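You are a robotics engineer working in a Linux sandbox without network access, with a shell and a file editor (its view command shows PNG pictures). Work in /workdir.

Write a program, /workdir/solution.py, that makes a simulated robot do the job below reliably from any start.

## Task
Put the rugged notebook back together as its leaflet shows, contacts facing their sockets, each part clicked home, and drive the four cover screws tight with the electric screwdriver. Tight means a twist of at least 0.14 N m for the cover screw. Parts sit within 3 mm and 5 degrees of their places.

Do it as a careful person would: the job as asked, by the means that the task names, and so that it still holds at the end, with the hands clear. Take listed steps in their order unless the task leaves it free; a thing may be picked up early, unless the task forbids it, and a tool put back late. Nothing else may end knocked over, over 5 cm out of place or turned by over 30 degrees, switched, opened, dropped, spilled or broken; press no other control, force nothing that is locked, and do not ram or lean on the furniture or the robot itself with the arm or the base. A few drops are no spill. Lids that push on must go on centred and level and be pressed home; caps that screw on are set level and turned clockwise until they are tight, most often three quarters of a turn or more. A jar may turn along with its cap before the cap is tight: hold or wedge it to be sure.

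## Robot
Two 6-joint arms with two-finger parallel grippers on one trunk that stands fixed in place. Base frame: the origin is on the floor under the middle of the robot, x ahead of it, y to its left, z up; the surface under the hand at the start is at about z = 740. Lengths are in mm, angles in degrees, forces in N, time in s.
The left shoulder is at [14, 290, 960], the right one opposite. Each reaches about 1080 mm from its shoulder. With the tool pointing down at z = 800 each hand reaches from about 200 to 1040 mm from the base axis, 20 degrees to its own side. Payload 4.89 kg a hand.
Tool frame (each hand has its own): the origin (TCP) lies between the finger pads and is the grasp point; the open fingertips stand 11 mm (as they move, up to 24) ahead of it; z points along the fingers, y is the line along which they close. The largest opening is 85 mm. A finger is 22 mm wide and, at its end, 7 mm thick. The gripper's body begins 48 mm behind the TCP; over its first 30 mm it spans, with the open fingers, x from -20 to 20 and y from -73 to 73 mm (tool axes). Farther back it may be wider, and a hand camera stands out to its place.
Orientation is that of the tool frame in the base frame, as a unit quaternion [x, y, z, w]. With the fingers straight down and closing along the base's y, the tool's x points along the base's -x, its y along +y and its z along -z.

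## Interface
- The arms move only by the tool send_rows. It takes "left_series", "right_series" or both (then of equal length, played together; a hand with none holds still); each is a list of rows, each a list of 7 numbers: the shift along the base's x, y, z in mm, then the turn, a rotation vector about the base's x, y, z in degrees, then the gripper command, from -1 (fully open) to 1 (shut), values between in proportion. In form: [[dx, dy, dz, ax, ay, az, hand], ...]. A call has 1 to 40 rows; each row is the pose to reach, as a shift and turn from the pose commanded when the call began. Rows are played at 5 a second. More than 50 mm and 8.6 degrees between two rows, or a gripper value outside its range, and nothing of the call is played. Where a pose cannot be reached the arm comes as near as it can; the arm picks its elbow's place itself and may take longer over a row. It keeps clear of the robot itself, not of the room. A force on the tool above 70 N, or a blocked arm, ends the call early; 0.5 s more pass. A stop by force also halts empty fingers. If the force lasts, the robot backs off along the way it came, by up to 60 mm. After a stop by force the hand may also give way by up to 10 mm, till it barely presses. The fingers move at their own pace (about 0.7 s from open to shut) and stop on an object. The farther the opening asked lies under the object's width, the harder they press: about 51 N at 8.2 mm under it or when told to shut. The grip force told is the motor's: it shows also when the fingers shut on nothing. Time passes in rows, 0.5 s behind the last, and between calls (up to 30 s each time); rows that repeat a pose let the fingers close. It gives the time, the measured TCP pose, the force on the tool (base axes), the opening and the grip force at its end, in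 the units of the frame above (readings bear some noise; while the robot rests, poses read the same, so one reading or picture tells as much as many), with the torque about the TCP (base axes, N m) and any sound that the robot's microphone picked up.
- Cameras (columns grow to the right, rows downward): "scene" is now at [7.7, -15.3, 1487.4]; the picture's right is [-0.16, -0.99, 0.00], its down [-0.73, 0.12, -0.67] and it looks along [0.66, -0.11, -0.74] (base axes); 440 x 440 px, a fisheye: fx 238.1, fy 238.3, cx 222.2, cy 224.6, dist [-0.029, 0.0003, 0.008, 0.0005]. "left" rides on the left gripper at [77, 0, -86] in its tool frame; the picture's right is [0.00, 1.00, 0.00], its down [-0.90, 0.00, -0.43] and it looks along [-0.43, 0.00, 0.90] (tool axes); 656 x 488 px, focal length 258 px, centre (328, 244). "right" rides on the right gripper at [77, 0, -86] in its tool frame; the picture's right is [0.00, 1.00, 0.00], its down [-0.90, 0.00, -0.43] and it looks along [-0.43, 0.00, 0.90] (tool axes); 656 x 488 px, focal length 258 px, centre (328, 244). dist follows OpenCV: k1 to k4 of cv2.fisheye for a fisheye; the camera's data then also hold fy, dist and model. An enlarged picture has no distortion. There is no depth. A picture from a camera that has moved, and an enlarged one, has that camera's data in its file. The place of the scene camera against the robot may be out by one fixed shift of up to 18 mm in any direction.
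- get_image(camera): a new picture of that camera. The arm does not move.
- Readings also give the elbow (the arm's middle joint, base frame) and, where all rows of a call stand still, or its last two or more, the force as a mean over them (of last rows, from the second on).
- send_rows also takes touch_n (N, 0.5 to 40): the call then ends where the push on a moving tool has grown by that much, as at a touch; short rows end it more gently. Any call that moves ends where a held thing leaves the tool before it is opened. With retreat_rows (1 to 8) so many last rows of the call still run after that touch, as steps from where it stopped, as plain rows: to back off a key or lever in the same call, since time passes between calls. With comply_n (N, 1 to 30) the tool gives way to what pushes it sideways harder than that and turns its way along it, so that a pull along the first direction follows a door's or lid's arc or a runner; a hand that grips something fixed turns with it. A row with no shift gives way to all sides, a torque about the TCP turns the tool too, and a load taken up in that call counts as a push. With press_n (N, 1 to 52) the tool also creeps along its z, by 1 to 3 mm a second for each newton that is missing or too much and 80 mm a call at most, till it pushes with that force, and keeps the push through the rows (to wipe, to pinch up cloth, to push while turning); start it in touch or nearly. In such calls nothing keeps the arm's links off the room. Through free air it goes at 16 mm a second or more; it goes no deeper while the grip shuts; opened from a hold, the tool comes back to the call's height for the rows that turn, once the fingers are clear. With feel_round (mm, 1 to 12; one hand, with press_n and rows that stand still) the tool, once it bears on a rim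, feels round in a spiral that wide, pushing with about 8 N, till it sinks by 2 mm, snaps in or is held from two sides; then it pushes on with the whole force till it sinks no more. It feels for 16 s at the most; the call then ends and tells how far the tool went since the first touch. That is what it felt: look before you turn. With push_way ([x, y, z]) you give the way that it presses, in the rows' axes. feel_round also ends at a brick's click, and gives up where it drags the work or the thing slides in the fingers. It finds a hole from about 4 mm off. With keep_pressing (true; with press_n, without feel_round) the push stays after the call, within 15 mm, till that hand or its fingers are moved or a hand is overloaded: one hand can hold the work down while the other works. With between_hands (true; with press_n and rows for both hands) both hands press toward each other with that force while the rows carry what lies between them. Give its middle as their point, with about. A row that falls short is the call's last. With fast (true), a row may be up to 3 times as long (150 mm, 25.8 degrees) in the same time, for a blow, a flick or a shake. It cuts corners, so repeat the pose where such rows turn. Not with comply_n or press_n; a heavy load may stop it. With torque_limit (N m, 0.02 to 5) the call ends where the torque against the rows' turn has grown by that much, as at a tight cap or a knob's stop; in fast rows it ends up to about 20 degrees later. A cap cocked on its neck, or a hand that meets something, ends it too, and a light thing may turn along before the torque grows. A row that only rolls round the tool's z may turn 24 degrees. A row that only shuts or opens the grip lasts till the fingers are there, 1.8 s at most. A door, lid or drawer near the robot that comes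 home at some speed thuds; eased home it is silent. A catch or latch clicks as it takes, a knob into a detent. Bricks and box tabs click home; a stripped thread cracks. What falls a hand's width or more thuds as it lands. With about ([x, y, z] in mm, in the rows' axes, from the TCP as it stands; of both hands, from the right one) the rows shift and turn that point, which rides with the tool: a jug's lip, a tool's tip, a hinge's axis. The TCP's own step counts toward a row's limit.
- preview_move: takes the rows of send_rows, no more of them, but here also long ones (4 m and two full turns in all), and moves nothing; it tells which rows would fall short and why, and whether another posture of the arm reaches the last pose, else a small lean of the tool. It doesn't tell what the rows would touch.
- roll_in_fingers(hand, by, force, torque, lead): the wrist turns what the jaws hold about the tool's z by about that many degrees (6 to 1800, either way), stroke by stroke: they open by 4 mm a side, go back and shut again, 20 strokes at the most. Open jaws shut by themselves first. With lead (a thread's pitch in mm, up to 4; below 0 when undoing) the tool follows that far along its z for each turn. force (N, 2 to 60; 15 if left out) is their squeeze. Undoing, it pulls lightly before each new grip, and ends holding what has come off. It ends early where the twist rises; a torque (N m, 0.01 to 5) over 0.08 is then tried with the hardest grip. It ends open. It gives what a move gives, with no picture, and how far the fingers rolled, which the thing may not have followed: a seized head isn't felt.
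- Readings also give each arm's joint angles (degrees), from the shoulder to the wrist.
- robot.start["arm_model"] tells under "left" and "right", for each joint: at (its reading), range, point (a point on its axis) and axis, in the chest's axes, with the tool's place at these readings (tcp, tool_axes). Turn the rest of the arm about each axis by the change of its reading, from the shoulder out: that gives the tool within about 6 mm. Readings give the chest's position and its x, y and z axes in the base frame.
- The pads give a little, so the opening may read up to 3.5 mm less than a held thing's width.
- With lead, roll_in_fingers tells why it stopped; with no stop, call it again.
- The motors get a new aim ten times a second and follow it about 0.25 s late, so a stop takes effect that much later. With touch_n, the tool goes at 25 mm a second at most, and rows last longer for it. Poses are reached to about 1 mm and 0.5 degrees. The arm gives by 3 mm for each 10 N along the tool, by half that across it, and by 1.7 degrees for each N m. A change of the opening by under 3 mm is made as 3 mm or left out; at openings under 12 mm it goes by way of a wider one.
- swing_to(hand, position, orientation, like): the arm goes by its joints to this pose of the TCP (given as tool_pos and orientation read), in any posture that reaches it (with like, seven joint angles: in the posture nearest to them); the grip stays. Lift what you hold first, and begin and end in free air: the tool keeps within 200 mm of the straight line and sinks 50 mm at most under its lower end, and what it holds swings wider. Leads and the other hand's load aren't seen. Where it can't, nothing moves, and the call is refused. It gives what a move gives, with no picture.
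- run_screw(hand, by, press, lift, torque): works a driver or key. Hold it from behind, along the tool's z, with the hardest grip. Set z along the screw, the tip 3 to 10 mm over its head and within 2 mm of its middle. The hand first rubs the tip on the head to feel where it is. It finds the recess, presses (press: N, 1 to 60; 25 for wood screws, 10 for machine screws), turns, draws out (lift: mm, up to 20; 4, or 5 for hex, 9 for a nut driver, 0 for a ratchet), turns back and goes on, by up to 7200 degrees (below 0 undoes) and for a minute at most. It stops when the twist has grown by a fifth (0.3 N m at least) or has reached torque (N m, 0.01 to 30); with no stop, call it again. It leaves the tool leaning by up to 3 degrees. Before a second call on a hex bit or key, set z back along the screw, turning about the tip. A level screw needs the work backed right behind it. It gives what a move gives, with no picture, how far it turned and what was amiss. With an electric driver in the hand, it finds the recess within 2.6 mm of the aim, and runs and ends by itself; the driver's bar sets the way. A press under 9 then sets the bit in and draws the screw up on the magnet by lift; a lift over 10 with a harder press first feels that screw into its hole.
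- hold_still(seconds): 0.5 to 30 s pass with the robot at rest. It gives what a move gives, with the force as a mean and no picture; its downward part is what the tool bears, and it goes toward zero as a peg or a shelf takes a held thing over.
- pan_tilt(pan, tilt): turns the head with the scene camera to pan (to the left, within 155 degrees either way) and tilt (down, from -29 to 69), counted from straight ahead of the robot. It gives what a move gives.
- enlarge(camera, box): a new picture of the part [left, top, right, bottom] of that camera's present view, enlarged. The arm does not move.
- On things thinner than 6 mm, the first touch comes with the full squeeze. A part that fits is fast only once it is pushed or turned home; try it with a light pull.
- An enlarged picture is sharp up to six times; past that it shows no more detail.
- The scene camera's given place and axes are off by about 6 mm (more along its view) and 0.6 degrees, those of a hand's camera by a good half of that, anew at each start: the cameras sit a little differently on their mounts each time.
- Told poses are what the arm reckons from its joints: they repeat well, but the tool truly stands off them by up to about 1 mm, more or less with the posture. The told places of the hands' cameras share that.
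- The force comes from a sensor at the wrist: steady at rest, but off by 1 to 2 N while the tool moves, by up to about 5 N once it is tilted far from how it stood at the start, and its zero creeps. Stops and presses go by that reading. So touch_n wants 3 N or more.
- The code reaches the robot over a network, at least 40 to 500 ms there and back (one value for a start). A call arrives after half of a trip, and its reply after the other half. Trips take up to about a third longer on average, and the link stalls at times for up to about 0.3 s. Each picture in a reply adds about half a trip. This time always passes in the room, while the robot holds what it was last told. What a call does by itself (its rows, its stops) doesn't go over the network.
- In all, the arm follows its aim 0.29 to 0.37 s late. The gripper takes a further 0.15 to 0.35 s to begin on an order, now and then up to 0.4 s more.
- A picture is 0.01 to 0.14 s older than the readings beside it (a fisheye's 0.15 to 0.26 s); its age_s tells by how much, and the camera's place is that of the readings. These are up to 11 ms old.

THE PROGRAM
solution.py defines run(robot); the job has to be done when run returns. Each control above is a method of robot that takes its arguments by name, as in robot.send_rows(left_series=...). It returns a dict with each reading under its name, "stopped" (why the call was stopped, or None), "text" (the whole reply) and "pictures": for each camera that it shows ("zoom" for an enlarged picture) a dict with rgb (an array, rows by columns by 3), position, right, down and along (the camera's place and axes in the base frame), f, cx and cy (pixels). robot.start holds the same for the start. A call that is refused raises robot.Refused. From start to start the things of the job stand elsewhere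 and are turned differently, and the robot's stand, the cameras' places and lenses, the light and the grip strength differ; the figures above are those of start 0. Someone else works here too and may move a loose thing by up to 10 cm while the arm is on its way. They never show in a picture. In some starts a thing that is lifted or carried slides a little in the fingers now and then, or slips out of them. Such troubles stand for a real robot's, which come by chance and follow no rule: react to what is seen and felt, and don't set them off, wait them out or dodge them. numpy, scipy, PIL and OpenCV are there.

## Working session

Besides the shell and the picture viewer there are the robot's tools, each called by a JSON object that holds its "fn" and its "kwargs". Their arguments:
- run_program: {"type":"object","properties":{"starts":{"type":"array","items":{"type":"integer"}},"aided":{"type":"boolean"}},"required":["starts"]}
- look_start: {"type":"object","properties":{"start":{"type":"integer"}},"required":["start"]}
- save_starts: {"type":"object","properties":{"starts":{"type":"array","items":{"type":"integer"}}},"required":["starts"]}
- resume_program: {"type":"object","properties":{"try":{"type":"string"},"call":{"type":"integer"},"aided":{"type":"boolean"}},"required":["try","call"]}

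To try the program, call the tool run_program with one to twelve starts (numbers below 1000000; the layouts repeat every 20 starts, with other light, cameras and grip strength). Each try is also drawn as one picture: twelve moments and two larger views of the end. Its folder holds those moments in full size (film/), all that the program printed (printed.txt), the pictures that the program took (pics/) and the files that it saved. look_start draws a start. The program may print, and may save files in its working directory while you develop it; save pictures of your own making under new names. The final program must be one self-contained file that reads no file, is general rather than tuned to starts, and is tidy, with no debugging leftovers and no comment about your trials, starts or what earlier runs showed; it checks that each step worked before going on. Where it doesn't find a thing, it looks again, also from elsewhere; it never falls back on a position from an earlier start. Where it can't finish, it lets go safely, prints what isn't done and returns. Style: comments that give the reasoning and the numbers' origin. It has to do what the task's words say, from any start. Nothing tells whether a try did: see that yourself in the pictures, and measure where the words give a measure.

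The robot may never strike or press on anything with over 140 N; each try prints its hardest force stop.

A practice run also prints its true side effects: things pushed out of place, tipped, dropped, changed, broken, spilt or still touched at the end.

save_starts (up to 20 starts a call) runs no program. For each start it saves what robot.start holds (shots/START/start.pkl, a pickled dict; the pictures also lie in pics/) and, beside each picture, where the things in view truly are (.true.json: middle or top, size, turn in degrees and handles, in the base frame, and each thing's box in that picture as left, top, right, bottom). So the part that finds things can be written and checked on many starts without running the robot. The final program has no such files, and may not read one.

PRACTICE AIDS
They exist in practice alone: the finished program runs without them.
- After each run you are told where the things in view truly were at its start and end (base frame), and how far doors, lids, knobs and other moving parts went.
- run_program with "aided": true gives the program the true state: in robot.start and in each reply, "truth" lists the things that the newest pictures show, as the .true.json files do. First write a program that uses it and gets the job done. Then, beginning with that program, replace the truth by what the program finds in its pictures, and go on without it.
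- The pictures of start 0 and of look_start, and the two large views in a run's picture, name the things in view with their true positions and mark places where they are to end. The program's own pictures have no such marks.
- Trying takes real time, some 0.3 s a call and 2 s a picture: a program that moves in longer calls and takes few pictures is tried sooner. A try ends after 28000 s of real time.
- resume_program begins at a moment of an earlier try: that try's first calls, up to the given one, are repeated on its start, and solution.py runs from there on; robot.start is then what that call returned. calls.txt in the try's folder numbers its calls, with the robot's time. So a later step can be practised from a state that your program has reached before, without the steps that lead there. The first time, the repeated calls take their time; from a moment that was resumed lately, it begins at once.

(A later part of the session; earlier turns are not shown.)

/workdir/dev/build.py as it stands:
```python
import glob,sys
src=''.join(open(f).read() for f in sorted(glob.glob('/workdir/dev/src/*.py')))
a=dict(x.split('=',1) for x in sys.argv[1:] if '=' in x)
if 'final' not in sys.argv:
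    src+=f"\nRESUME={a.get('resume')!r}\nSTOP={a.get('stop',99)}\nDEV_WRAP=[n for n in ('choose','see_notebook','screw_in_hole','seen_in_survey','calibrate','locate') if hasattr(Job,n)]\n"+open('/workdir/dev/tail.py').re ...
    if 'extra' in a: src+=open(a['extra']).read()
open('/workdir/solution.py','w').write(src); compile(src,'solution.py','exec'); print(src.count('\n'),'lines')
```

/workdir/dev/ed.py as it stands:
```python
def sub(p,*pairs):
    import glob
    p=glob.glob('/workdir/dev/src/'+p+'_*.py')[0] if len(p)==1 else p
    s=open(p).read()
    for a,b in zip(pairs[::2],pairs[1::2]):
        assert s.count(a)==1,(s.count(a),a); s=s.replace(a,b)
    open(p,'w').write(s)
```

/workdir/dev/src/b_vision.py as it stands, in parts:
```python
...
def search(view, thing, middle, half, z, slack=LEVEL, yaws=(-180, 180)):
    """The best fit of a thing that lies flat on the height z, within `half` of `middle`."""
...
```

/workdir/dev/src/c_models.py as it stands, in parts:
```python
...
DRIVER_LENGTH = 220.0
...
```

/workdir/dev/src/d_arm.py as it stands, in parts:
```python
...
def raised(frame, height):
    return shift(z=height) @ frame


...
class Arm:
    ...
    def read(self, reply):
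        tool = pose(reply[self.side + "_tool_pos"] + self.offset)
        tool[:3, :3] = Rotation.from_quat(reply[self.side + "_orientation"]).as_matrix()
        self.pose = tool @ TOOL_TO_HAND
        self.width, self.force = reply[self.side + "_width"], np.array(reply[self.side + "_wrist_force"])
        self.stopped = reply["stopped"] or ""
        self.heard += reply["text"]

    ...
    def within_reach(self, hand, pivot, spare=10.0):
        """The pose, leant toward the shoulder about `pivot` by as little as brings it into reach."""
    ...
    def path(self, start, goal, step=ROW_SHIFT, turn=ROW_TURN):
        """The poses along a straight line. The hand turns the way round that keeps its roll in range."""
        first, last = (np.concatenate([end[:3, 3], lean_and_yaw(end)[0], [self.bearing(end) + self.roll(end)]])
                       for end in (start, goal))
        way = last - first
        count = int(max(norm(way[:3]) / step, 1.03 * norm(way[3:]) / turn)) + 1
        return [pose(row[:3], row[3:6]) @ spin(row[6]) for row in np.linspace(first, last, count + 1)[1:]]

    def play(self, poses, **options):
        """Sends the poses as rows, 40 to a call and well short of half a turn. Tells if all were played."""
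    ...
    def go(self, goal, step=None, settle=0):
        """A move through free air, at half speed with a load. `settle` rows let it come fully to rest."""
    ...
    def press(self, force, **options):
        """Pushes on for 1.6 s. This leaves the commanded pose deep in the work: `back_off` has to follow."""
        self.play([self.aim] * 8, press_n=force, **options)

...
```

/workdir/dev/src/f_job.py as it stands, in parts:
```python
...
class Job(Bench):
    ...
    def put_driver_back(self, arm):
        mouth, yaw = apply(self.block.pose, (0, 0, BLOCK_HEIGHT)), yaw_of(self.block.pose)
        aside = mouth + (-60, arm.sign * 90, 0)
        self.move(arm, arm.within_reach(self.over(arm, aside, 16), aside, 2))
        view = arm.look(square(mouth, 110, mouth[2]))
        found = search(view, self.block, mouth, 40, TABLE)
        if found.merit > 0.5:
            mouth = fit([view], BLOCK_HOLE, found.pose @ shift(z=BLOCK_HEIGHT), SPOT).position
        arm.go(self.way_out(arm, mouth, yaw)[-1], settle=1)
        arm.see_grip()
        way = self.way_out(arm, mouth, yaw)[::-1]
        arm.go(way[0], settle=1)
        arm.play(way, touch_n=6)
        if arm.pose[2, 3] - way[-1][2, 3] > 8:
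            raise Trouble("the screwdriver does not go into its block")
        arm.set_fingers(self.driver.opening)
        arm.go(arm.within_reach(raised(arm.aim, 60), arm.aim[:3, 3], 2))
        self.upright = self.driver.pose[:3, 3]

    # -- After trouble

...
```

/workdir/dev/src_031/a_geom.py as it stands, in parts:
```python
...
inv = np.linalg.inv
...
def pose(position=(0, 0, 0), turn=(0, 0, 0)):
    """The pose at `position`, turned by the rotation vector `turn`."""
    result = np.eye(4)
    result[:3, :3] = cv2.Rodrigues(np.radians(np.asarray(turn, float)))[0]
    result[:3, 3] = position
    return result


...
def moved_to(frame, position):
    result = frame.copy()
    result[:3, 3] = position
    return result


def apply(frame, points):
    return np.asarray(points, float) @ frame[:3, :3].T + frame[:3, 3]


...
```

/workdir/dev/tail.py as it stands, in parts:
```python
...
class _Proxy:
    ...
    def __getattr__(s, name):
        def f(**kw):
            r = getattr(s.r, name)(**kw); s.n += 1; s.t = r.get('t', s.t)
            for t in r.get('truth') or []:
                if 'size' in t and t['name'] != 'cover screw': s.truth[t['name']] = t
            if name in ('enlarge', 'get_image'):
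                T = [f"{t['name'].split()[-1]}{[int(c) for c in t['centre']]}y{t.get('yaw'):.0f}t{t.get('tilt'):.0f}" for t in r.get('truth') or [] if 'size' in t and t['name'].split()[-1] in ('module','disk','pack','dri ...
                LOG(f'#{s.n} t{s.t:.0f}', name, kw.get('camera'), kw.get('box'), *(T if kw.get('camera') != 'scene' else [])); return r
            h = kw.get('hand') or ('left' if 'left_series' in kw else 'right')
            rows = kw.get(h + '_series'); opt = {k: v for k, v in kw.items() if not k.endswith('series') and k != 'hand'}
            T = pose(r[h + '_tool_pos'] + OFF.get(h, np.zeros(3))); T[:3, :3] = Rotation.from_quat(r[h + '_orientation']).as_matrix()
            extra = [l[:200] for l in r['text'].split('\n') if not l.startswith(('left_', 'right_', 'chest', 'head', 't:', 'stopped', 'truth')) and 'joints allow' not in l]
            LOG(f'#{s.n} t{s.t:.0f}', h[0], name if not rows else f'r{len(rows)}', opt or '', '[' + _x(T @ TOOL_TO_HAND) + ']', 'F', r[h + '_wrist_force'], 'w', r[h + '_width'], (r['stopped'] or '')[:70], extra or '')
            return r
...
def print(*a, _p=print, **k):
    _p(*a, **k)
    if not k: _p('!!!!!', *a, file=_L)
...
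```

{"fn": "run_program", "kwargs": {"starts": [0,3], "aided": true}}

```text
start 0: the program ran to its end; ended at 567 s after 276 calls; force stops 0; side effects: none; picture: runs/032_start0/film.png
truly, at the start (base frame, mm): short memory module middle [841.0, 93.0, 756.0], turned -94.0 degrees; tabbed hard disk middle [832.0, 223.0, 749.0], turned -82.0 degrees; flat battery pack middle [549.0, 237.0, 748.0], turned -91.0 degrees; modular optical drive middle [686.0, 190.0, 771.0], turned 160.0 degrees; vented base cover middle [641.0, -426.0, 747.0], turned -86.0 degrees; cover screw middle [850.0, -367.0, 752.0], turned -88.0 degrees; cover screw middle [851.0, -397.0, 752.0], turned -88.0 degrees; cover screw middle [852.0, -427.0, 752.0], turned -88.0 degrees; cover screw middle [853.0, -457.0, 752.0], turned -88.0 degrees; rugged notebook middle [690.0, -120.0, 765.0], turned -90.0 degrees; foam rib middle [841.0, 93.0, 747.0], turned -94.0 degrees; blue screw stand middle [851.0, -412.0, 745.0], turned -88.0 degrees; electric cross screwdriver middle [875.0, -170.0, 899.0], turned -88.0 degrees; cooler fan middle [640.0, 405.0, 748.0], turned -90.0 degrees; boot stick middle [570.0, 460.0, 767.0], turned -90.0 degrees; heat sink middle [780.0, 405.0, 760.0], turned -90.0 degrees
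truly, at the end (base frame, mm): short memory module middle [637.0, -128.0, 766.0], turned -91.0 degrees; tabbed hard disk middle [639.0, -216.0, 767.0], turned -90.0 degrees; flat battery pack middle [745.0, -187.0, 766.0], turned -90.0 degrees; modular optical drive middle [691.0, -13.0, 772.0], turned 180.0 degrees; vented base cover middle [689.0, -185.0, 784.0], turned -90.0 degrees; cover screw middle [787.0, -103.0, 776.0], turned -86.0 degrees; cover screw middle [787.0, -269.0, 776.0], turned -89.0 degrees; cover screw middle [591.0, -102.0, 776.0], turned -87.0 degrees; cover screw middle [591.0, -268.0, 776.0], turned -87.0 degrees; boot stick middle [570.0, 460.0, 767.0], turned -90.0 degrees; processor middle [580.0, 560.0, 755.0], turned -90.0 degrees; processor rest middle [580.0, 560.0, 746.0], turned -90.0 degrees; stick holder middle [570.0, 460.0, 747.0], turned -90.0 degrees; thumb nut middle [650.0, 555.0, 755.0], turned -90.0 degrees; thumb nut middle [650.0, 500.0, 755.0], turned -90.0 degrees; cooler fan middle [640.0, 405.0, 748.0], turned -90.0 degrees
truly, parts that move: way bar (green end pushed in: it drives in; red: o slides from -5 (shut) to 5 (open) mm: 5 at the start, 5 to 5 on the way, 5 at the end; electric cross screwdriver shaft turns from 0 (shut) to 360 (open) degrees: 0 at the start, 0 to 0 on the way, 0 at the end
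The notebook is back together.

start 3: the program ran to its end; ended at 623 s after 317 calls; force stops 1, the hardest at 70 N; side effects: none; picture: runs/032_start3/film.png
truly, at the start (base frame, mm): short memory module middle [691.0, 83.0, 756.0], turned -108.0 degrees; tabbed hard disk middle [667.0, 307.0, 749.0], turned -165.0 degrees; flat battery pack middle [371.0, 268.0, 748.0], turned 63.0 degrees; modular optical drive middle [505.0, 232.0, 771.0], turned 180.0 degrees; vented base cover middle [448.0, -401.0, 747.0], turned -13.0 degrees; cover screw middle [716.0, -270.0, 752.0], turned -124.0 degrees; cover screw middle [699.0, -295.0, 752.0], turned -124.0 degrees; cover screw middle [682.0, -320.0, 752.0], turned -124.0 degrees; cover screw middle [665.0, -345.0, 752.0], turned -124.0 degrees; electric cross screwdriver middle [682.0, -81.0, 899.0], turned -94.0 degrees; way bar (green end pushed in: it drives in; red: o middle [677.0, -81.0, 848.0], slid to 5.0 (shut -5.0, open 5.0); foam rib middle [691.0, 83.0, 747.0], turned -108.0 degrees; rugged notebook middle [490.0, -70.0, 765.0], turned -90.0 degrees; electric cross screwdriver shaft middle [682.0, -81.0, 795.0], turned to 0.0 degrees (shut 0.0, open 360.0); blue screw stand middle [690.0, -308.0, 745.0], turned -124.0 degrees; tool block middle [683.0, -81.0, 775.0], turned -94.0 degrees
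truly, at the end (base frame, mm): short memory module middle [438.0, -78.0, 766.0], turned -90.0 degrees; tabbed hard disk middle [439.0, -166.0, 767.0], turned -90.0 degrees; flat battery pack middle [546.0, -136.0, 766.0], turned -90.0 degrees; modular optical drive middle [491.0, 37.0, 772.0], turned 180.0 degrees; vented base cover middle [490.0, -135.0, 784.0], turned -90.0 degrees; cover screw middle [391.0, -218.0, 776.0], turned -125.0 degrees; cover screw middle [392.0, -52.0, 776.0], turned -124.0 degrees; cover screw middle [587.0, -219.0, 776.0], turned -141.0 degrees; cover screw middle [588.0, -53.0, 776.0], turned -141.0 degrees; boot stick middle [370.0, 510.0, 767.0], turned -90.0 degrees; processor middle [380.0, 610.0, 755.0], turned -90.0 degrees; stick holder middle [370.0, 510.0, 747.0], turned -90.0 degrees; processor rest middle [380.0, 610.0, 746.0], turned -90.0 degrees; cooler fan middle [440.0, 455.0, 748.0], turned -90.0 degrees; long memory module middle [580.0, 572.0, 765.0], turned -90.0 degrees; long memory module middle [580.0, 546.0, 765.0], turned -90.0 degrees
truly, parts that move: way bar (green end pushed in: it drives in; red: o slides from -5 (shut) to 5 (open) mm: 5 at the start, 5 to 5 on the way, 5 at the end; electric cross screwdriver shaft turns from 0 (shut) to 360 (open) degrees: 0 at the start, -8896.6 to 0 on the way, -8896.6 at the end
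Trouble in fitting the base cover: the base cover slipped out of the fingers.
Trouble in driving the screws and putting the screwdriver back: the screwdriver does not go into its block.
The notebook is back together.
```

```bash
cd /workdir; grep "run_screw" runs/032_start0/log.txt | cut -c1-200; awk '/===== 4/,/===== 5/' runs/032_start0/log.txt | tail -22 | sed 's/ module.*//; s/, .push_way.*\]}/}/' | cut -c1-170;  awk '/===== 10/,/END/' runs/032_start3/log.txt | grep -v "search" | sed 's/ module.*screwdriver\[/ [/; s/ module.*//' | cut -c1-200 | tail -52
```

```text
#251 t459 r run_screw {'by': 7200, 'press': 12, 'lift': 4} [785.2 -99.1 974.9 -1.3 0.1 1.9] F [0.5, -0.2, -6.0] w 42.0 the twist has grown ['heard: click', 'turned: 0.0']
#256 t487 r run_screw {'by': 7200, 'press': 12, 'lift': 4} [783.1 -265.8 975.0 -1.0 -0.5 1.9] F [0.6, 0.0, -5.7] w 42.0 the twist has grown ['heard: click', 'turned: 0.0']
#261 t516 r run_screw {'by': 7200, 'press': 12, 'lift': 4} [588.3 -100.6 974.8 -0.7 -0.2 1.8] F [0.8, 0.3, -5.8] w 42.0 the twist has grown ['heard: click', 'turned: 0.0']
#266 t548 r run_screw {'by': 7200, 'press': 12, 'lift': 4} [588.9 -266.8 974.9 -0.6 0.2 1.9] F [0.7, -0.2, -5.9] w 42.0 the twist has grown ['heard: click', 'turned: 0.0']
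#126 t226 r r10  [686.9 -283.8 832.2 -0.2 0.1 -0.0] F [0.1, 0.3, -0.7] w 0.0  
#127 t227 r r2  [686.9 -283.6 824.9 -0.2 0.1 -0.0] F [0.0, -0.1, -0.1] w 0.0  
#128 t228 r r2  [687.0 -283.6 810.3 -0.2 0.1 -0.0] F [0.0, 0.2, -0.2] w 0.0  
#129 t231 r r9 {'touch_n': 4.0} [687.7 -284.5 803.3 0.3 0.1 -0.5] F [0.2, 0.1, 0.4] w 0.0 stopped in row 8 (right hand): the force on the tool changed by as muc 
#130 t233 r r8 {'press_n': 35, 'keep_pressing': True} [687.6 -284.4 803.3 0.0 0.1 -0.5] F [-7.8, -1.0, 32.5] w 0.0  
#131 t235 l r2  [684.2 109.3 788.7 0.0 0.1 -0.3] F [-0.1, -0.5, -0.3] w 0.0  
#132 t239 l r17 {'touch_n': 10} [684.8 75.4 787.9 0.2 -0.0 -0.3] F [-0.1, 0.8, 0.1] w 0.0 stopped in row 16 (left hand): the force on the tool changed by as muc 
#133 t241 l r8 {'press_n': 25} [684.8 75.1 788.0 0.8 0.1 0.0] F [-2.2, 24.5, 1.9] w 0.0  
#134 t244 l r8 {'press_n': 38} [684.4 74.1 788.3 1.1 0.2 -0.0] F [-6.7, 35.9, 3.5] w 0.0  ['heard: snap']
#135 t245 l r2  [684.8 106.1 788.4 -0.0 -0.1 -0.2] F [0.0, -0.6, -0.7] w 0.0  
#136 t247 r r2  [687.7 -283.3 832.0 0.3 0.1 -0.5] F [0.1, -0.5, -0.8] w 0.0  
#137 t248 r r1  [687.7 -283.3 832.0 0.3 0.1 -0.5] F [0.2, -0.2, -0.4] w 0.0  
#138 t251 r r11  [429.7 -560.2 1049.9 -0.0 -0.3 -0.5] F [0.9, 0.4, -0.2] w 0.0  
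#139 t252 l r1  [685.0 105.9 830.9 0.1 -0.0 -0.2] F [0.2, -0.5, -1.1] w 0.0  
#140 t255 l r5  [734.9 -11.5 903.0 0.2 -0.0 -0.3] F [-0.1, -0.3, -0.5] w 85.2  
#141 t255 enlarge left [0, 0, 529, 393]
      fit see_notebook Fit(687.7 -185.2 740.0 0.0 0.0 -0.0 s0.92 v0.77) d -0.2 -0.4 -0.0 0.0 0.0 0.3
    search notebook@687.9 -184.8 740.0 0.0 0.0 -0.4 -> Fit(687.9 -185.3 739.7 0.0 -0.0 0.0 s0.92 v0.77) 0.1s
    see_notebook left -> [687.7 -185.2 740.0 0.0 0.0 -0.0] 0.2s
#142 t255 enlarge left [205, 55, 474, 255]
      fit check_seated Fit(689.3 -12.5 759.8 -0.0 -0.0 0.0 s1.00 v1.00) d 0.0 -0.2 -0.0 -0.0 -0.0 0.4
===== 5 fitting the base cover call 142
      fit put_driver_back Fit(683.2 -79.9 809.7 -0.0 -0.1 -3.6 s0.62 v1.00) d -0.9 0.4 -0.0 0.0 0.0 0.0
#284 t570 r r5  [683.3 -78.9 1019.7 0.1 -0.1 -3.6] F [-0.1, -0.1, -3.1] w 42.2  ['stops so far: 1, the hardest at 70 N']
#285 t570 enlarge right [177, 195, 467, 410] [683, -79, 978]y-94t0
    true_grip right screwdriver -> [0.4 -0.1 -25.8 0.4 0.3 89.9] s0.94 d 0.1 0.3 -0.6 -0.0 0.1 0.1
#286 t571 r r2  [684.3 -79.8 1019.7 0.1 -0.0 -3.6] F [0.0, -0.1, -3.3] w 42.2  ['stops so far: 1, the hardest at 70 N']
#287 t574 r r21 {'touch_n': 6} [684.6 -79.6 994.1 -0.0 -0.1 -3.6] F [0.0, -0.5, -3.0] w 42.2 stopped in row 10 (right hand): the force on the tool changed by as mu ['stops so far: 1, the hardest at 70
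!!!!! Trouble in driving the screws and putting the screwdriver back: the screwdriver does not go into its block.
#288 t575 r r5  [621.4 -170.8 1020.2 0.3 -0.2 0.0] F [0.2, 0.1, -3.5] w 42.2  ['stops so far: 1, the hardest at 70 N']
#289 t575 enlarge right [292, 145, 519, 314] [621, -171, 979]y-90t0
      fit put_driver_back Fit(666.2 -106.9 809.9 -0.1 -0.1 177.2 s0.69 v1.00) d 0.6 -0.7 -0.0 -0.0 0.0 -0.0
#290 t577 r r4  [665.0 -108.6 1020.3 0.7 -0.4 -3.6] F [-0.4, -0.4, -3.4] w 42.2  ['stops so far: 1, the hardest at 70 N']
#291 t578 r r2  [666.8 -106.8 1020.3 0.2 -0.5 -3.6] F [-0.2, -0.4, -3.5] w 42.2  ['stops so far: 1, the hardest at 70 N']
#292 t578 enlarge right [179, 194, 467, 409] [666, -107, 979]y-94t0
    true_grip right screwdriver -> [0.0 -0.1 -26.0 0.4 0.3 89.9] s0.94 d 0.0 -0.4 0.3 0.0 0.0 -0.0
#293 t580 r r2  [666.8 -106.9 1020.3 0.2 -0.5 -3.6] F [-0.3, -0.3, -3.4] w 42.2  ['stops so far: 1, the hardest at 70 N']
#294 t585 r r21 {'touch_n': 6} [666.6 -106.5 940.5 -0.2 -0.5 -3.6] F [-0.3, -1.8, -2.4] w 42.2  ['stops so far: 1, the hardest at 70 N']
#295 t587 r r4  [665.4 -106.5 940.6 0.3 -0.8 -3.6] F [-0.2, -0.3, -0.2] w 70.3  ['stops so far: 1, the hardest at 70 N']
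#296 t588 r r2  [665.7 -106.5 1000.1 0.3 -0.8 -3.6] F [0.2, -0.2, -0.5] w 70.3  ['stops so far: 1, the hardest at 70 N']
#297 t590 r r6  [465.8 -134.1 1029.0 -0.3 -0.3 -0.1] F [0.4, -0.4, -0.3] w 85.1  ['stops so far: 1, the hardest at 70 N']
#298 t590 enlarge right [93, 0, 563, 349] [664, -107, 899]y-94t1
    settle_pose notebook@490.6 -134.6 740.0 0.0 0.0 0.0 -> Fit(490.3 -134.5 739.1 0.3 0.2 -0.0 s0.78 v1.00) 0.0s
#299 t590 enlarge right [0, 0, 656, 488] [664, -107, 899]y-94t1
    settle_pose notebook@490.6 -134.6 740.0 0.0 0.0 0.0 -> Fit(490.4 -134.3 738.6 0.4 0.1 -0.0 s0.70 v1.00) 0.0s
    locate notebook@490.3 -134.5 739.1 0.3 0.2 -0.0 ->  0.6s
===== 10 driving the screws and putting the screwdriver back call 299
#300 t593 r r6  [689.9 -105.9 1075.9 -0.3 -0.3 -0.1] F [0.0, -0.4, -0.3] w 85.1  ['stops so far: 1, the hardest at 70 N']
#301 t593 enlarge right [214, 105, 437, 271] [664, -107, 899]y-94t1
    settle_pose screwdriver@666.7 -106.3 966.5 -0.5 -0.1 -93.4 -> Fit(663.2 -106.3 965.7 -0.3 -0.8 -93.5 s0.89 v1.00) 0.0s
    locate screwdriver@663.2 -106.3 965.7 -0.3 -0.8 -93.5 ->  0.2s
    choose -> (right,[0.0 0.0 -26.0 0.0 0.0 90.0]) 0.0s
#302 t595 r r3  [663.2 -105.6 999.9 -0.4 -0.9 -3.4] F [0.2, 0.0, -0.2] w 70.3  ['stops so far: 1, the hardest at 70 N']
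#303 t595 enlarge right [232, 177, 414, 312] [664, -107, 899]y-94t1
      fit take_driver Fit(663.0 -106.2 966.4 -0.3 -1.0 -93.4 s0.89 v1.00) d -0.1 -0.1 0.7 0.2 -0.0 0.0
#304 t596 r r2  [662.2 -105.6 955.5 -0.4 -1.5 -3.6] F [-0.2, -0.5, -0.1] w 70.3  ['stops so far: 1, the hardest at 70 N']
#305 t599 r r10 {'touch_n': 4.0} [664.2 -106.5 941.2 -0.4 -0.9 -3.4] F [0.2, -0.4, -0.2] w 70.3  ['stops so far: 1, the hardest at 70 N']
#306 t601 r r4  [664.1 -106.5 941.2 -0.5 -1.0 -3.6] F [0.2, -0.3, 0.0] w 42.2  ['stops so far: 1, the hardest at 70 N']
#307 t601 enlarge right [178, 194, 465, 407] [664, -107, 899]y-94t1
    true_grip right screwdriver -> [0.4 0.2 -25.3 0.1 -0.1 90.0] s0.94 d 0.4 0.4 0.1 -0.1 0.1 -0.1
#308 t606 r r21  [666.9 -107.8 1021.3 0.1 0.1 -3.6] F [0.1, -0.3, -3.5] w 42.2  ['stops so far: 1, the hardest at 70 N']
#309 t608 r r5  [606.7 -197.7 1020.3 0.0 0.3 -0.1] F [0.4, 0.4, -2.9] w 42.2  ['stops so far: 1, the hardest at 70 N']
#310 t608 enlarge right [293, 145, 521, 315] [606, -198, 978]y-90t0
      fit put_driver_back Fit(666.0 -107.2 809.7 -0.0 -0.1 177.1 s0.56 v1.00) d 0.9 -0.2 -0.0 -0.0 -0.0 -0.0
#311 t610 r r5  [666.5 -107.3 1020.4 0.1 0.2 -3.4] F [0.0, -0.4, -3.7] w 42.2  ['stops so far: 1, the hardest at 70 N']
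#312 t610 enlarge right [179, 194, 466, 408] [666, -108, 978]y-93t0
    true_grip right screwdriver -> [-0.1 0.2 -25.5 -0.0 0.0 89.9] s0.94 d -0.0 -0.5 0.2 -0.1 -0.1 0.0
#313 t611 r r2  [666.7 -107.3 1020.3 0.0 0.2 -3.4] F [0.0, -0.4, -3.5] w 42.2  ['stops so far: 1, the hardest at 70 N']
#314 t616 r r21 {'touch_n': 6} [667.1 -107.4 940.9 0.0 0.2 -3.4] F [0.1, -0.3, -1.4] w 42.2  ['stops so far: 1, the hardest at 70 N']
#315 t618 r r4  [666.9 -107.4 939.9 0.0 0.2 -3.4] F [-0.2, 0.0, 0.2] w 70.3  ['stops so far: 1, the hardest at 70 N']
#316 t619 r r2  [666.8 -107.8 1000.3 0.0 0.2 -3.4] F [0.2, 0.0, -0.4] w 70.3  ['stops so far: 1, the hardest at 70 N']
#317 t622 r r12  [430.3 -559.9 1050.0 -0.1 0.2 -0.1] F [-0.1, 0.2, 0.1] w 70.3  ['stops so far: 1, the hardest at 70 N']
!!!!! The notebook is back together.
END t 622.5 cpu 33.872259755
```

```bash
cd /workdir; sed "s/\['stops so far[^]]*\]//" runs/032_start3/log.txt > /tmp/l3; awk '/===== 5/,/===== 6/' /tmp/l3 | grep -v "search" | sed 's/ module.*cover\[/ [/; s/ screw\[.*//' | cut -c1-230 | head -60;  awk '/===== 10/,/#287/' /tmp/l3 | grep -v "search" | sed 's/ module.*screwdriver\[/ [/; s/ module.*//' | cut -c1-160 | sed -n '12,17p;38,60p'; ls runs/032_start3 runs/032_start3/film
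```

```text
===== 5 fitting the base cover call 141
    seen_in_survey base cover -> ([447.9 -399.4 739.7 0.4 0.2 76.6]) 2.9s
#142 t257 l r13  [429.2 559.6 1049.2 -0.3 0.0 -0.3] F [0.1, -0.5, -0.2] w 85.1  
#143 t259 r r5  [441.0 -399.5 963.1 -0.2 0.1 0.3] F [-0.1, -0.5, 0.1] w 84.7  
#144 t259 enlarge right [123, 12, 533, 316] [448, -401, 747]y-13t0
    settle_pose base cover -> Fit(448.6 -400.1 739.9 0.1 0.1 76.7 s0.97 v1.00) 0.0s
    locate base cover@448.6 -400.1 739.9 0.1 0.1 76.7 ->  3.2s
    choose -> (right,[0.0 0.0 28.5 0.0 0.0 0.0]) 0.0s
#145 t262 r r10  [449.6 -400.3 832.0 -0.1 0.3 76.7] F [-0.2, 0.0, 0.1] w 28.1  
#146 t263 r r2  [449.2 -400.2 813.2 0.0 0.3 76.6] F [0.4, 0.1, 0.0] w 28.1  
#147 t263 enlarge right [106, 46, 542, 371] [448, -401, 747]y-13t0
    settle_pose base cover@448.6 -400.1 739.9 0.1 0.1 76.7 -> Fit(448.8 -400.3 739.7 0.1 0.1 76.7 s0.84 v1.00) 0.0s
      fit pick Fit(448.8 -400.5 739.8 0.1 0.2 76.7 s0.80 v1.00) d -0.3 -0.1 0.1 0.1 0.0 0.0
#148 t265 r r2  [449.3 -400.2 782.7 0.0 0.3 76.6] F [0.0, 0.2, 0.1] w 28.1  
#149 t268 r r10 {'touch_n': 4.0} [449.0 -400.5 768.4 0.1 -0.3 77.1] F [0.0, 0.3, 0.1] w 28.1  
#150 t270 r r4  [448.8 -400.5 768.5 0.1 -0.1 77.2] F [-0.8, 0.0, -0.2] w 12.9  
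#151 t271 r r3  [448.6 -400.7 832.0 -0.0 -0.3 77.1] F [-0.1, 0.3, -0.5] w 0.0 stopped in row 3 (right hand): the held thing left the tool; the comma 
!!!!! Trouble in fitting the base cover: the base cover slipped out of the fingers.
#152 t272 r r1  [448.5 -400.6 832.1 0.1 -0.3 77.1] F [-0.1, 0.5, -0.5] w 0.0  
#153 t275 r r11  [466.4 -134.0 1029.5 0.0 0.0 0.0] F [0.2, 0.0, -0.4] w 84.7  
#154 t275 enlarge right [91, 0, 560, 349] [449, -401, 747]y-13t0
    settle_pose notebook@490.6 -134.6 740.0 0.0 0.0 0.0 -> Fit(490.2 -134.6 740.4 0.0 0.2 0.1 s0.92 v1.00) 0.0s
    locate notebook@490.2 -134.6 740.4 0.0 0.2 0.1 ->  0.3s
===== 5 fitting the base cover call 154
#155 t278 r r7  [442.1 -400.7 962.9 0.1 0.0 0.0] F [0.1, 0.4, -0.3] w 84.7  
#156 t278 enlarge right [122, 12, 529, 315] [449, -401, 747]y-13t0
    settle_pose base cover@448.7 -400.5 803.2 0.0 -0.1 76.6 -> Fit(450.0 -400.3 739.8 0.0 0.1 77.1 s0.95 v1.00) 0.0s
    locate base cover@450.0 -400.3 739.8 0.0 0.1 77.1 ->  0.2s
    choose -> (right,[0.0 0.0 28.5 0.0 0.0 0.0]) 0.0s
#157 t281 r r10  [449.9 -400.0 831.9 0.1 0.2 77.2] F [0.2, -0.2, -0.2] w 28.5  
#158 t282 r r2  [449.9 -400.1 813.4 0.2 0.1 77.1] F [0.1, 0.4, 0.1] w 28.5  
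#159 t282 enlarge right [105, 45, 542, 370] [449, -401, 747]y-13t0
    settle_pose base cover@450.0 -400.3 739.8 0.0 0.1 77.1 -> Fit(450.2 -400.4 739.6 0.1 0.1 77.1 s0.85 v1.00) 0.0s
      fit pick Fit(450.3 -400.6 739.8 0.1 0.2 77.1 s0.79 v1.00) d -0.2 -0.1 0.1 0.0 0.0 -0.0
#160 t283 r r2  [450.3 -400.1 783.1 0.2 0.1 77.1] F [-0.1, 0.3, 0.3] w 28.5  
#161 t286 r r10 {'touch_n': 4.0} [450.3 -400.8 768.0 0.2 0.1 77.1] F [-0.2, 0.0, 0.1] w 28.5  
#162 t288 r r4  [450.2 -400.8 767.8 0.2 0.1 77.1] F [-0.1, 0.4, -0.4] w 12.9  
#163 t289 r r3  [450.2 -400.7 832.2 0.2 0.1 77.1] F [-0.4, 0.2, -2.3] w 12.9  
#164 t294 r r17  [450.3 -400.7 832.3 0.2 0.0 0.1] F [0.0, 0.0, -1.5] w 12.9  
#165 t296 r r11  [490.6 -134.6 832.2 0.2 0.0 0.2] F [-0.3, -0.5, -1.6] w 12.9  
#166 t296 enlarge right [46, 16, 599, 427] [491, -135, 804]y-90t0
    true_grip right base cover -> [-0.6 0.0 35.1 -0.2 0.2 0.1] s0.95 d 0.3 -0.0 -7.0 0.3 -0.2 -0.1
#167 t296 enlarge right [57, 0, 656, 445] [491, -135, 804]y-90t0
      fit see_notebook Fit(490.7 -134.4 740.1 0.0 -0.0 0.0 s0.39 v0.95) d 0.0 0.2 0.1 0.0 -0.0 0.0
    see_notebook right -> [490.7 -134.4 740.1 0.0 -0.0 0.0] 0.1s
#168 t298 r r2  [489.7 -134.8 826.5 -0.2 -0.0 0.2] F [-0.1, 0.2, -1.5] w 12.9  
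#169 t301 r r12 {'touch_n': 4.0} [490.6 -134.3 813.8 -0.3 0.5 0.2] F [-0.3, -0.4, -1.7] w 12.9 stopped in row 10 (right hand): the force on the tool changed by as mu 
#170 t303 r r8 {'press_n': 12, 'comply_n': 2} [490.2 -134.3 812.9 -0.1 0.1 0.2] F [0.5, -1.3, 9.6] w 12.9  
#171 t306 r r8 {'press_n': 25, 'comply_n': 3} [490.0 -134.9 811.8 -0.1 -0.1 0.1] F [-2.9, 0.1, 23.8] w 12.9  ['heard: snap']
#172 t309 r r4  [490.0 -134.9 811.8 -0.1 -0.1 0.1] F [-0.3, 0.0, -0.2] w 23.2  
#173 t310 r r2  [489.0 -135.1 847.4 -0.1 0.5 0.1] F [-0.2, 0.2, -0.5] w 23.2  
#174 t312 r r3  [534.9 -134.9 920.2 -0.0 -0.2 -0.1] F [-0.3, 0.1, -0.7] w 85.1  
#175 t312 enlarge right [168, 0, 602, 322] [490, -135, 784]y-90t0
      fit see_notebook Fit(490.5 -134.3 740.0 0.0 -0.0 -0.1 s0.50 v1.00) d -0.1 0.3 0.0 0.0 -0.0 -0.1
    see_notebook right -> [490.5 -134.3 740.0 0.0 -0.0 -0.1] 0.2s
#176 t312 enlarge right [126, 0, 525, 297] [490, -135, 784]y-90t0
      fit check_seated Fit(490.7 -134.4 776.5 0.1 -0.1 0.1 s0.95 v1.00) d 0.1 0.1 -0.5 0.1 -0.1 0.1
===== 6 setting screw 1 in its hole call 176
#259 t437 r r4  [682.2 -80.8 940.4 0.3 -0.4 -3.4] F [0.0, -0.2, 0.2] w 42.2  
#260 t437 enlarge right [178, 194, 466, 409] [682, -81, 899]y-94t0
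    true_grip right screwdriver -> [0.6 0.1 -26.1 0.1 0.3 90.2] s0.89 d 0.4 0.6 -0.1 -0.1 0.2 -0.2
#261 t442 r r21  [683.0 -81.8 1020.3 0.3 -0.4 -3.4] F [-0.2, -0.1, -3.6] w 42.2  
#262 t444 r r5  [589.1 -53.3 1016.6 0.5 0.1 0.0] F [0.2, -0.1, -3.1] w 42.2  
#263 t444 enlarge right [179, 195, 468, 410] [588, -53, 975]y-90t0
#280 t564 r run_screw {'by': 7200, 'press': 12, 'lift': 4} [389.6 -219.2 975.5 0.7 -1.0 1.8] F [-0.2, 0.0, -6.2] w 42.2 the twist has grown ['heard: click', 'st
#281 t565 r r2  [389.3 -219.4 1021.3 0.7 -1.0 1.7] F [0.3, -0.2, -3.2] w 42.2  
#282 t568 r r10  [622.6 -171.0 1019.6 0.3 -0.2 0.2] F [-0.3, 0.0, -3.4] w 42.2  
#283 t568 enlarge right [292, 144, 520, 314] [622, -171, 978]y-90t0
      fit put_driver_back Fit(683.2 -79.9 809.7 -0.0 -0.1 -3.6 s0.62 v1.00) d -0.9 0.4 -0.0 0.0 0.0 0.0
#284 t570 r r5  [683.3 -78.9 1019.7 0.1 -0.1 -3.6] F [-0.1, -0.1, -3.1] w 42.2  
#285 t570 enlarge right [177, 195, 467, 410] [683, -79, 978]y-94t0
    true_grip right screwdriver -> [0.4 -0.1 -25.8 0.4 0.3 89.9] s0.94 d 0.1 0.3 -0.6 -0.0 0.1 0.1
#286 t571 r r2  [684.3 -79.8 1019.7 0.1 -0.0 -3.6] F [0.0, -0.1, -3.3] w 42.2  
#287 t574 r r21 {'touch_n': 6} [684.6 -79.6 994.1 -0.0 -0.1 -3.6] F [0.0, -0.5, -3.0] w 42.2 stopped in row 10 (right hand): the force on the tool changed by as
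===== 10 driving the screws and putting the screwdriver back call 299
#300 t593 r r6  [689.9 -105.9 1075.9 -0.3 -0.3 -0.1] F [0.0, -0.4, -0.3] w 85.1  
#301 t593 enlarge right [214, 105, 437, 271] [664, -107, 899]y-94t1
    settle_pose screwdriver@666.7 -106.3 966.5 -0.5 -0.1 -93.4 -> Fit(663.2 -106.3 965.7 -0.3 -0.8 -93.5 s0.89 v1.00) 0.0s
    locate screwdriver@663.2 -106.3 965.7 -0.3 -0.8 -93.5 ->  0.2s
    choose -> (right,[0.0 0.0 -26.0 0.0 0.0 90.0]) 0.0s
#302 t595 r r3  [663.2 -105.6 999.9 -0.4 -0.9 -3.4] F [0.2, 0.0, -0.2] w 70.3  
#303 t595 enlarge right [232, 177, 414, 312] [664, -107, 899]y-94t1
      fit take_driver Fit(663.0 -106.2 966.4 -0.3 -1.0 -93.4 s0.89 v1.00) d -0.1 -0.1 0.7 0.2 -0.0 0.0
#304 t596 r r2  [662.2 -105.6 955.5 -0.4 -1.5 -3.6] F [-0.2, -0.5, -0.1] w 70.3  
#305 t599 r r10 {'touch_n': 4.0} [664.2 -106.5 941.2 -0.4 -0.9 -3.4] F [0.2, -0.4, -0.2] w 70.3  
#306 t601 r r4  [664.1 -106.5 941.2 -0.5 -1.0 -3.6] F [0.2, -0.3, 0.0] w 42.2  
#307 t601 enlarge right [178, 194, 465, 407] [664, -107, 899]y-94t1
runs/032_start3:
calls.txt
film
film.png
log.txt
pics
printed.txt
solution.py
state0.pkl
state109.pkl
state141.pkl
state154.pkl
state176.pkl
state196.pkl
state216.pkl
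state234.pkl
state252.pkl
state299.pkl
state37.pkl
state61.pkl
state85.pkl

runs/032_start3/film:
00_0s.png
01_23s.png
02_50s.png
03_83s.png
04_115s.png
05_144s.png
06_184s.png
07_233s.png
08_294s.png
09_384s.png
10_501s.png
11_623s.png
```

View /workdir/runs/032_start3/film.png

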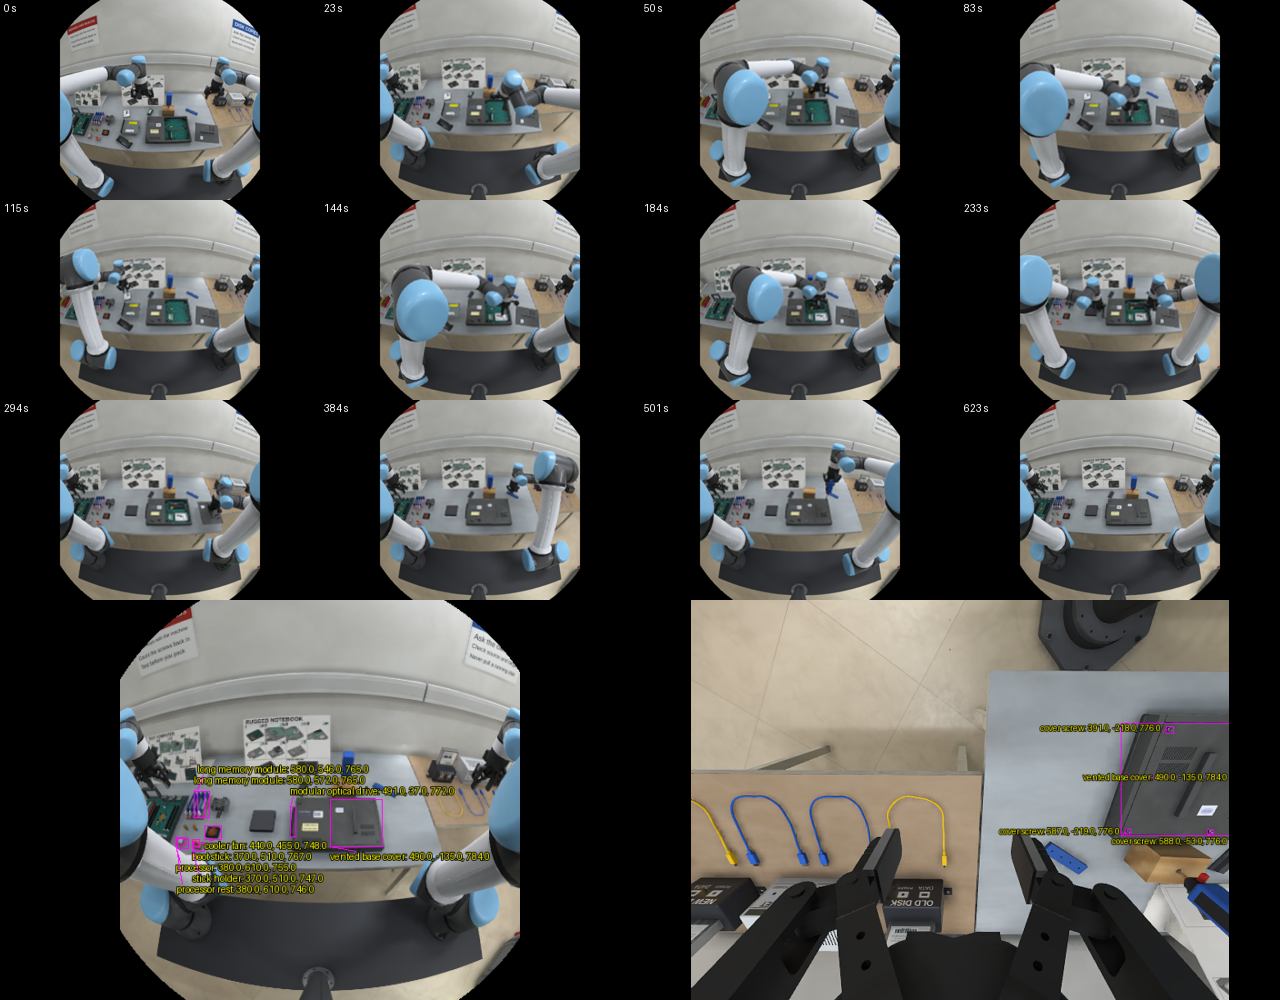

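```bash
cd /workdir; n=$(grep -n "stops so far" runs/032_start3/log.txt | head -1 | cut -d: -f1); sed -n "$((n-12)),$((n+8))p" /tmp/l3 | sed 's/ module.*//' | cut -c1-260; grep true_grip /tmp/l3 | cut -c1-120
```

```text
      fit take_screw Fit(665.6 -344.1 743.7 -0.0 -0.0 -0.0 s1.00 v1.00) d 0.3 -0.1 0.0 -0.0 -0.0 -0.0
#183 t321 r r2  [665.8 -344.5 789.4 0.2 -0.2 -0.1] F [0.0, 0.0, -0.4] w 20.1  
#184 t324 r r10 {'touch_n': 4.0} [665.3 -344.4 775.6 -0.3 -0.2 -0.1] F [-0.1, -0.3, 0.0] w 20.1  
#185 t326 r r4  [665.3 -344.4 775.7 -0.3 -0.2 -0.1] F [-0.2, -0.1, 0.2] w 8.7  
#186 t328 r r3  [665.4 -344.4 791.2 -0.3 -0.2 -0.1] F [-0.2, 0.3, -0.2] w 8.7  
#187 t329 r r2  [665.0 -344.3 832.2 -0.3 0.1 -0.1] F [-0.7, 0.0, -0.5] w 8.7  
#188 t330 r r5  [531.8 -344.4 832.3 -0.3 0.1 -0.1] F [-0.1, -0.2, 0.0] w 8.7  
#189 t333 r r11  [531.3 -51.4 832.1 -0.6 -0.3 -0.1] F [-0.3, -0.3, -0.3] w 8.7  
#190 t335 r r3  [588.0 -51.9 832.3 -0.6 -0.3 -0.1] F [-0.5, -0.1, 0.0] w 8.7  
#191 t335 enlarge right [271, 217, 380, 299]
      fit set_screw Fit(588.5 -51.6 780.0 -0.0 0.0 0.0 s0.88 v1.00) d -0.1 -0.0 -0.0 -0.0 0.0 0.0
#192 t336 r r2  [588.4 -51.7 818.1 -0.6 -0.3 -0.1] F [-0.1, -0.1, -0.1] w 8.7  
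#193 t340 r r19 {'touch_n': 3} [588.5 -51.9 804.4 -0.6 -0.3 -0.1] F [-0.1, -0.4, 0.5] w 8.7 stopped in row 17 (right hand): the force on the tool passed its limit 
#194 t342 r r4  [588.6 -51.9 804.4 -0.6 -0.3 -0.1] F [-0.1, -0.3, -0.1] w 20.5  
#195 t343 r r2  [588.1 -52.0 849.5 -0.6 -0.3 -0.1] F [-0.3, 0.0, -0.4] w 20.5  
#196 t343 enlarge right [271, 211, 381, 292]
      fit screw_in_hole Fit(588.3 -51.9 788.0 0.0 0.0 0.0 s0.88 v1.00) d -0.3 -0.4 -0.0 0.0 0.0 0.0
    screw_in_hole right ->  0.0s
===== 7 setting screw 2 in its hole call 196
#197 t345 r r2  [531.8 -51.9 849.2 -0.6 -0.5 -0.1] F [0.0, 0.1, -0.4] w 85.1  
#198 t347 r r6  [531.9 -306.9 885.6 -0.1 0.0 0.0] F [-0.4, 0.2, -0.2] w 85.1  
    true_grip left memory module -> [-0.7 -1.0 20.7 -1.7 0.3 -0.1] s0.89 d 0.9 1.0 -0.3 1.6 -0.2 0.1
    true_grip left hard disk -> [0.5 -0.8 33.3 -0.4 0.1 89.7] s0.92 d 0.6 0.5 -0.2 -0.2 -0.3 0.7
    true_grip left battery -> [-0.9 -2.0 25.4 0.3 0.5 -90.2] s0.82 d -2.0 0.9 -0.3 0.3 -0.5 -0.1
    true_grip left optical drive -> [-1.1 66.5 39.5 0.7 -0.4 -0.2] s0.88 d 0.5 1.4 -1.6 -0.6 0.0 -0.1
    true_grip right base cover -> [-0.6 0.0 35.1 -0.2 0.2 0.1] s0.95 d 0.3 -0.0 -7.0 0.3 -0.2 -0.1
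    true_grip right screwdriver -> [0.6 0.1 -26.1 0.1 0.3 90.2] s0.89 d 0.4 0.6 -0.1 -0.1 0.2 -0.2
    true_grip right screwdriver -> [0.5 -0.1 -25.8 0.1 0.5 90.1] s0.89 d 0.2 -0.1 -0.3 -0.1 -0.0 0.1
    true_grip right screwdriver -> [-0.0 -0.3 -25.8 0.2 0.4 90.1] s0.85 d 0.2 -0.6 0.0 0.1 0.1 0.1
    true_grip right screwdriver -> [0.3 -0.2 -25.8 0.2 0.4 89.9] s0.89 d -0.1 0.3 0.0 -0.0 0.0 0.1
    true_grip right screwdriver -> [0.2 0.0 -26.3 0.3 0.3 90.0] s0.93 d -0.2 -0.1 0.5 0.1 0.1 -0.0
    true_grip right screwdriver -> [0.4 -0.1 -25.8 0.4 0.3 89.9] s0.94 d 0.1 0.3 -0.6 -0.0 0.1 0.1
    true_grip right screwdriver -> [0.0 -0.1 -26.0 0.4 0.3 89.9] s0.94 d 0.0 -0.4 0.3 0.0 0.0 -0.0
    true_grip right screwdriver -> [0.4 0.2 -25.3 0.1 -0.1 90.0] s0.94 d 0.4 0.4 0.1 -0.1 0.1 -0.1
    true_grip right screwdriver -> [-0.1 0.2 -25.5 -0.0 0.0 89.9] s0.94 d -0.0 -0.5 0.2 -0.1 -0.1 0.0
```

```bash
cd /workdir; cat > /tmp/e.py <<'E'
exec(open('/workdir/dev/ed.py').read())
sub('f',
'''        aside = mouth + (-60, arm.sign * 90, 0)
''','''        aside = mouth + (-60, arm.sign * 90, 0)
        tip = apply(arm.pose @ inv(arm.grip), (0, 0, -DRIVER_LENGTH))
        if tip[2] < mouth[2] + 8:    # straight up first, out of whatever the bit is in
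            arm.go(arm.within_reach(raised(arm.aim, mouth[2] + 16 - tip[2]), tip, 1), step=10)
''',
'''        arm.play(way, touch_n=6)
        if arm.pose[2, 3] - way[-1][2, 3] > 8:
''','''        arm.play(way, touch_n=6)
        if arm.pose[2, 3] - way[-1][2, 3] > 8:    # the bit has met the hole's rim
            arm.press(9, feel_round=4)
            arm.play([raised(arm.aim, 4)] * 2)
            arm.aim = arm.pose
            arm.play(arm.path(arm.aim, moved_to(arm.aim, (*arm.aim[:2, 3], way[-1][2, 3])), 4), touch_n=9)
        if arm.pose[2, 3] - way[-1][2, 3] > 8:
''')
sub('/workdir/dev/tail.py',"'stopped', 'truth'))","'stopped', 'truth', 'stops so far'))", "[:70], extra","[:70 + 200 * ('limit' in (r['stopped'] or ''))], extra")
E
python3 /tmp/e.py && python3 dev/build.py; cat > dev/st.py <<'E'
import sys,glob,re
for d in sorted(glob.glob(f'/workdir/runs/{sys.argv[1]}_start*'),key=lambda d:int(d.split('start')[1])):
    try: L=open(d+'/log.txt').read().split('\n')
    except: continue
    step=0; ev=[]; sn=[]
    for l in L:
        if l.startswith('====='): step=int(l.split()[1])
        if l.startswith('#'): n=l.split()[0]
        if l.startswith('!!!!!') and 'back together' not in l: ev.append(f'{step}{n}:'+l.split(': ',1)[-1][:60])
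        m=re.search(r'true_grip .* s([\d.]+) d (.*)',l)
        if m:
            v=[float(x) for x in m.group(2).split()]
            if max(map(abs,v[:3]))>2.5 or max(map(abs,v[3:]))>2.2 or float(m.group(1))<.65: ev.append(f'{step}{n}:grip s{m.group(1)} {v}')
        if 'feel_round' in l: ev.append(f'{step}{n}:feel_round z{l.split("[")[1].split()[2]}')
        if 'its limit' in l: ev.append(f'{step}{n}:LIMIT')
        if 'see_notebook' in l and '-> None' in l: ev.append(f'{step}{n}:nb moved')
        if 'Traceback' in l: ev.append('CRASH')
        if 'snap' in l: sn.append((re.search(r"_n': ([\d.]+)",l) or [0,'?'])[1])
    print(d.split('start')[1],[l for l in L if l.startswith('END')][0][:9] if any(l.startswith('END') for l in L) else 'running','/'.join(sn),' | '.join(ev))
E
```

```text
1317 lines
```

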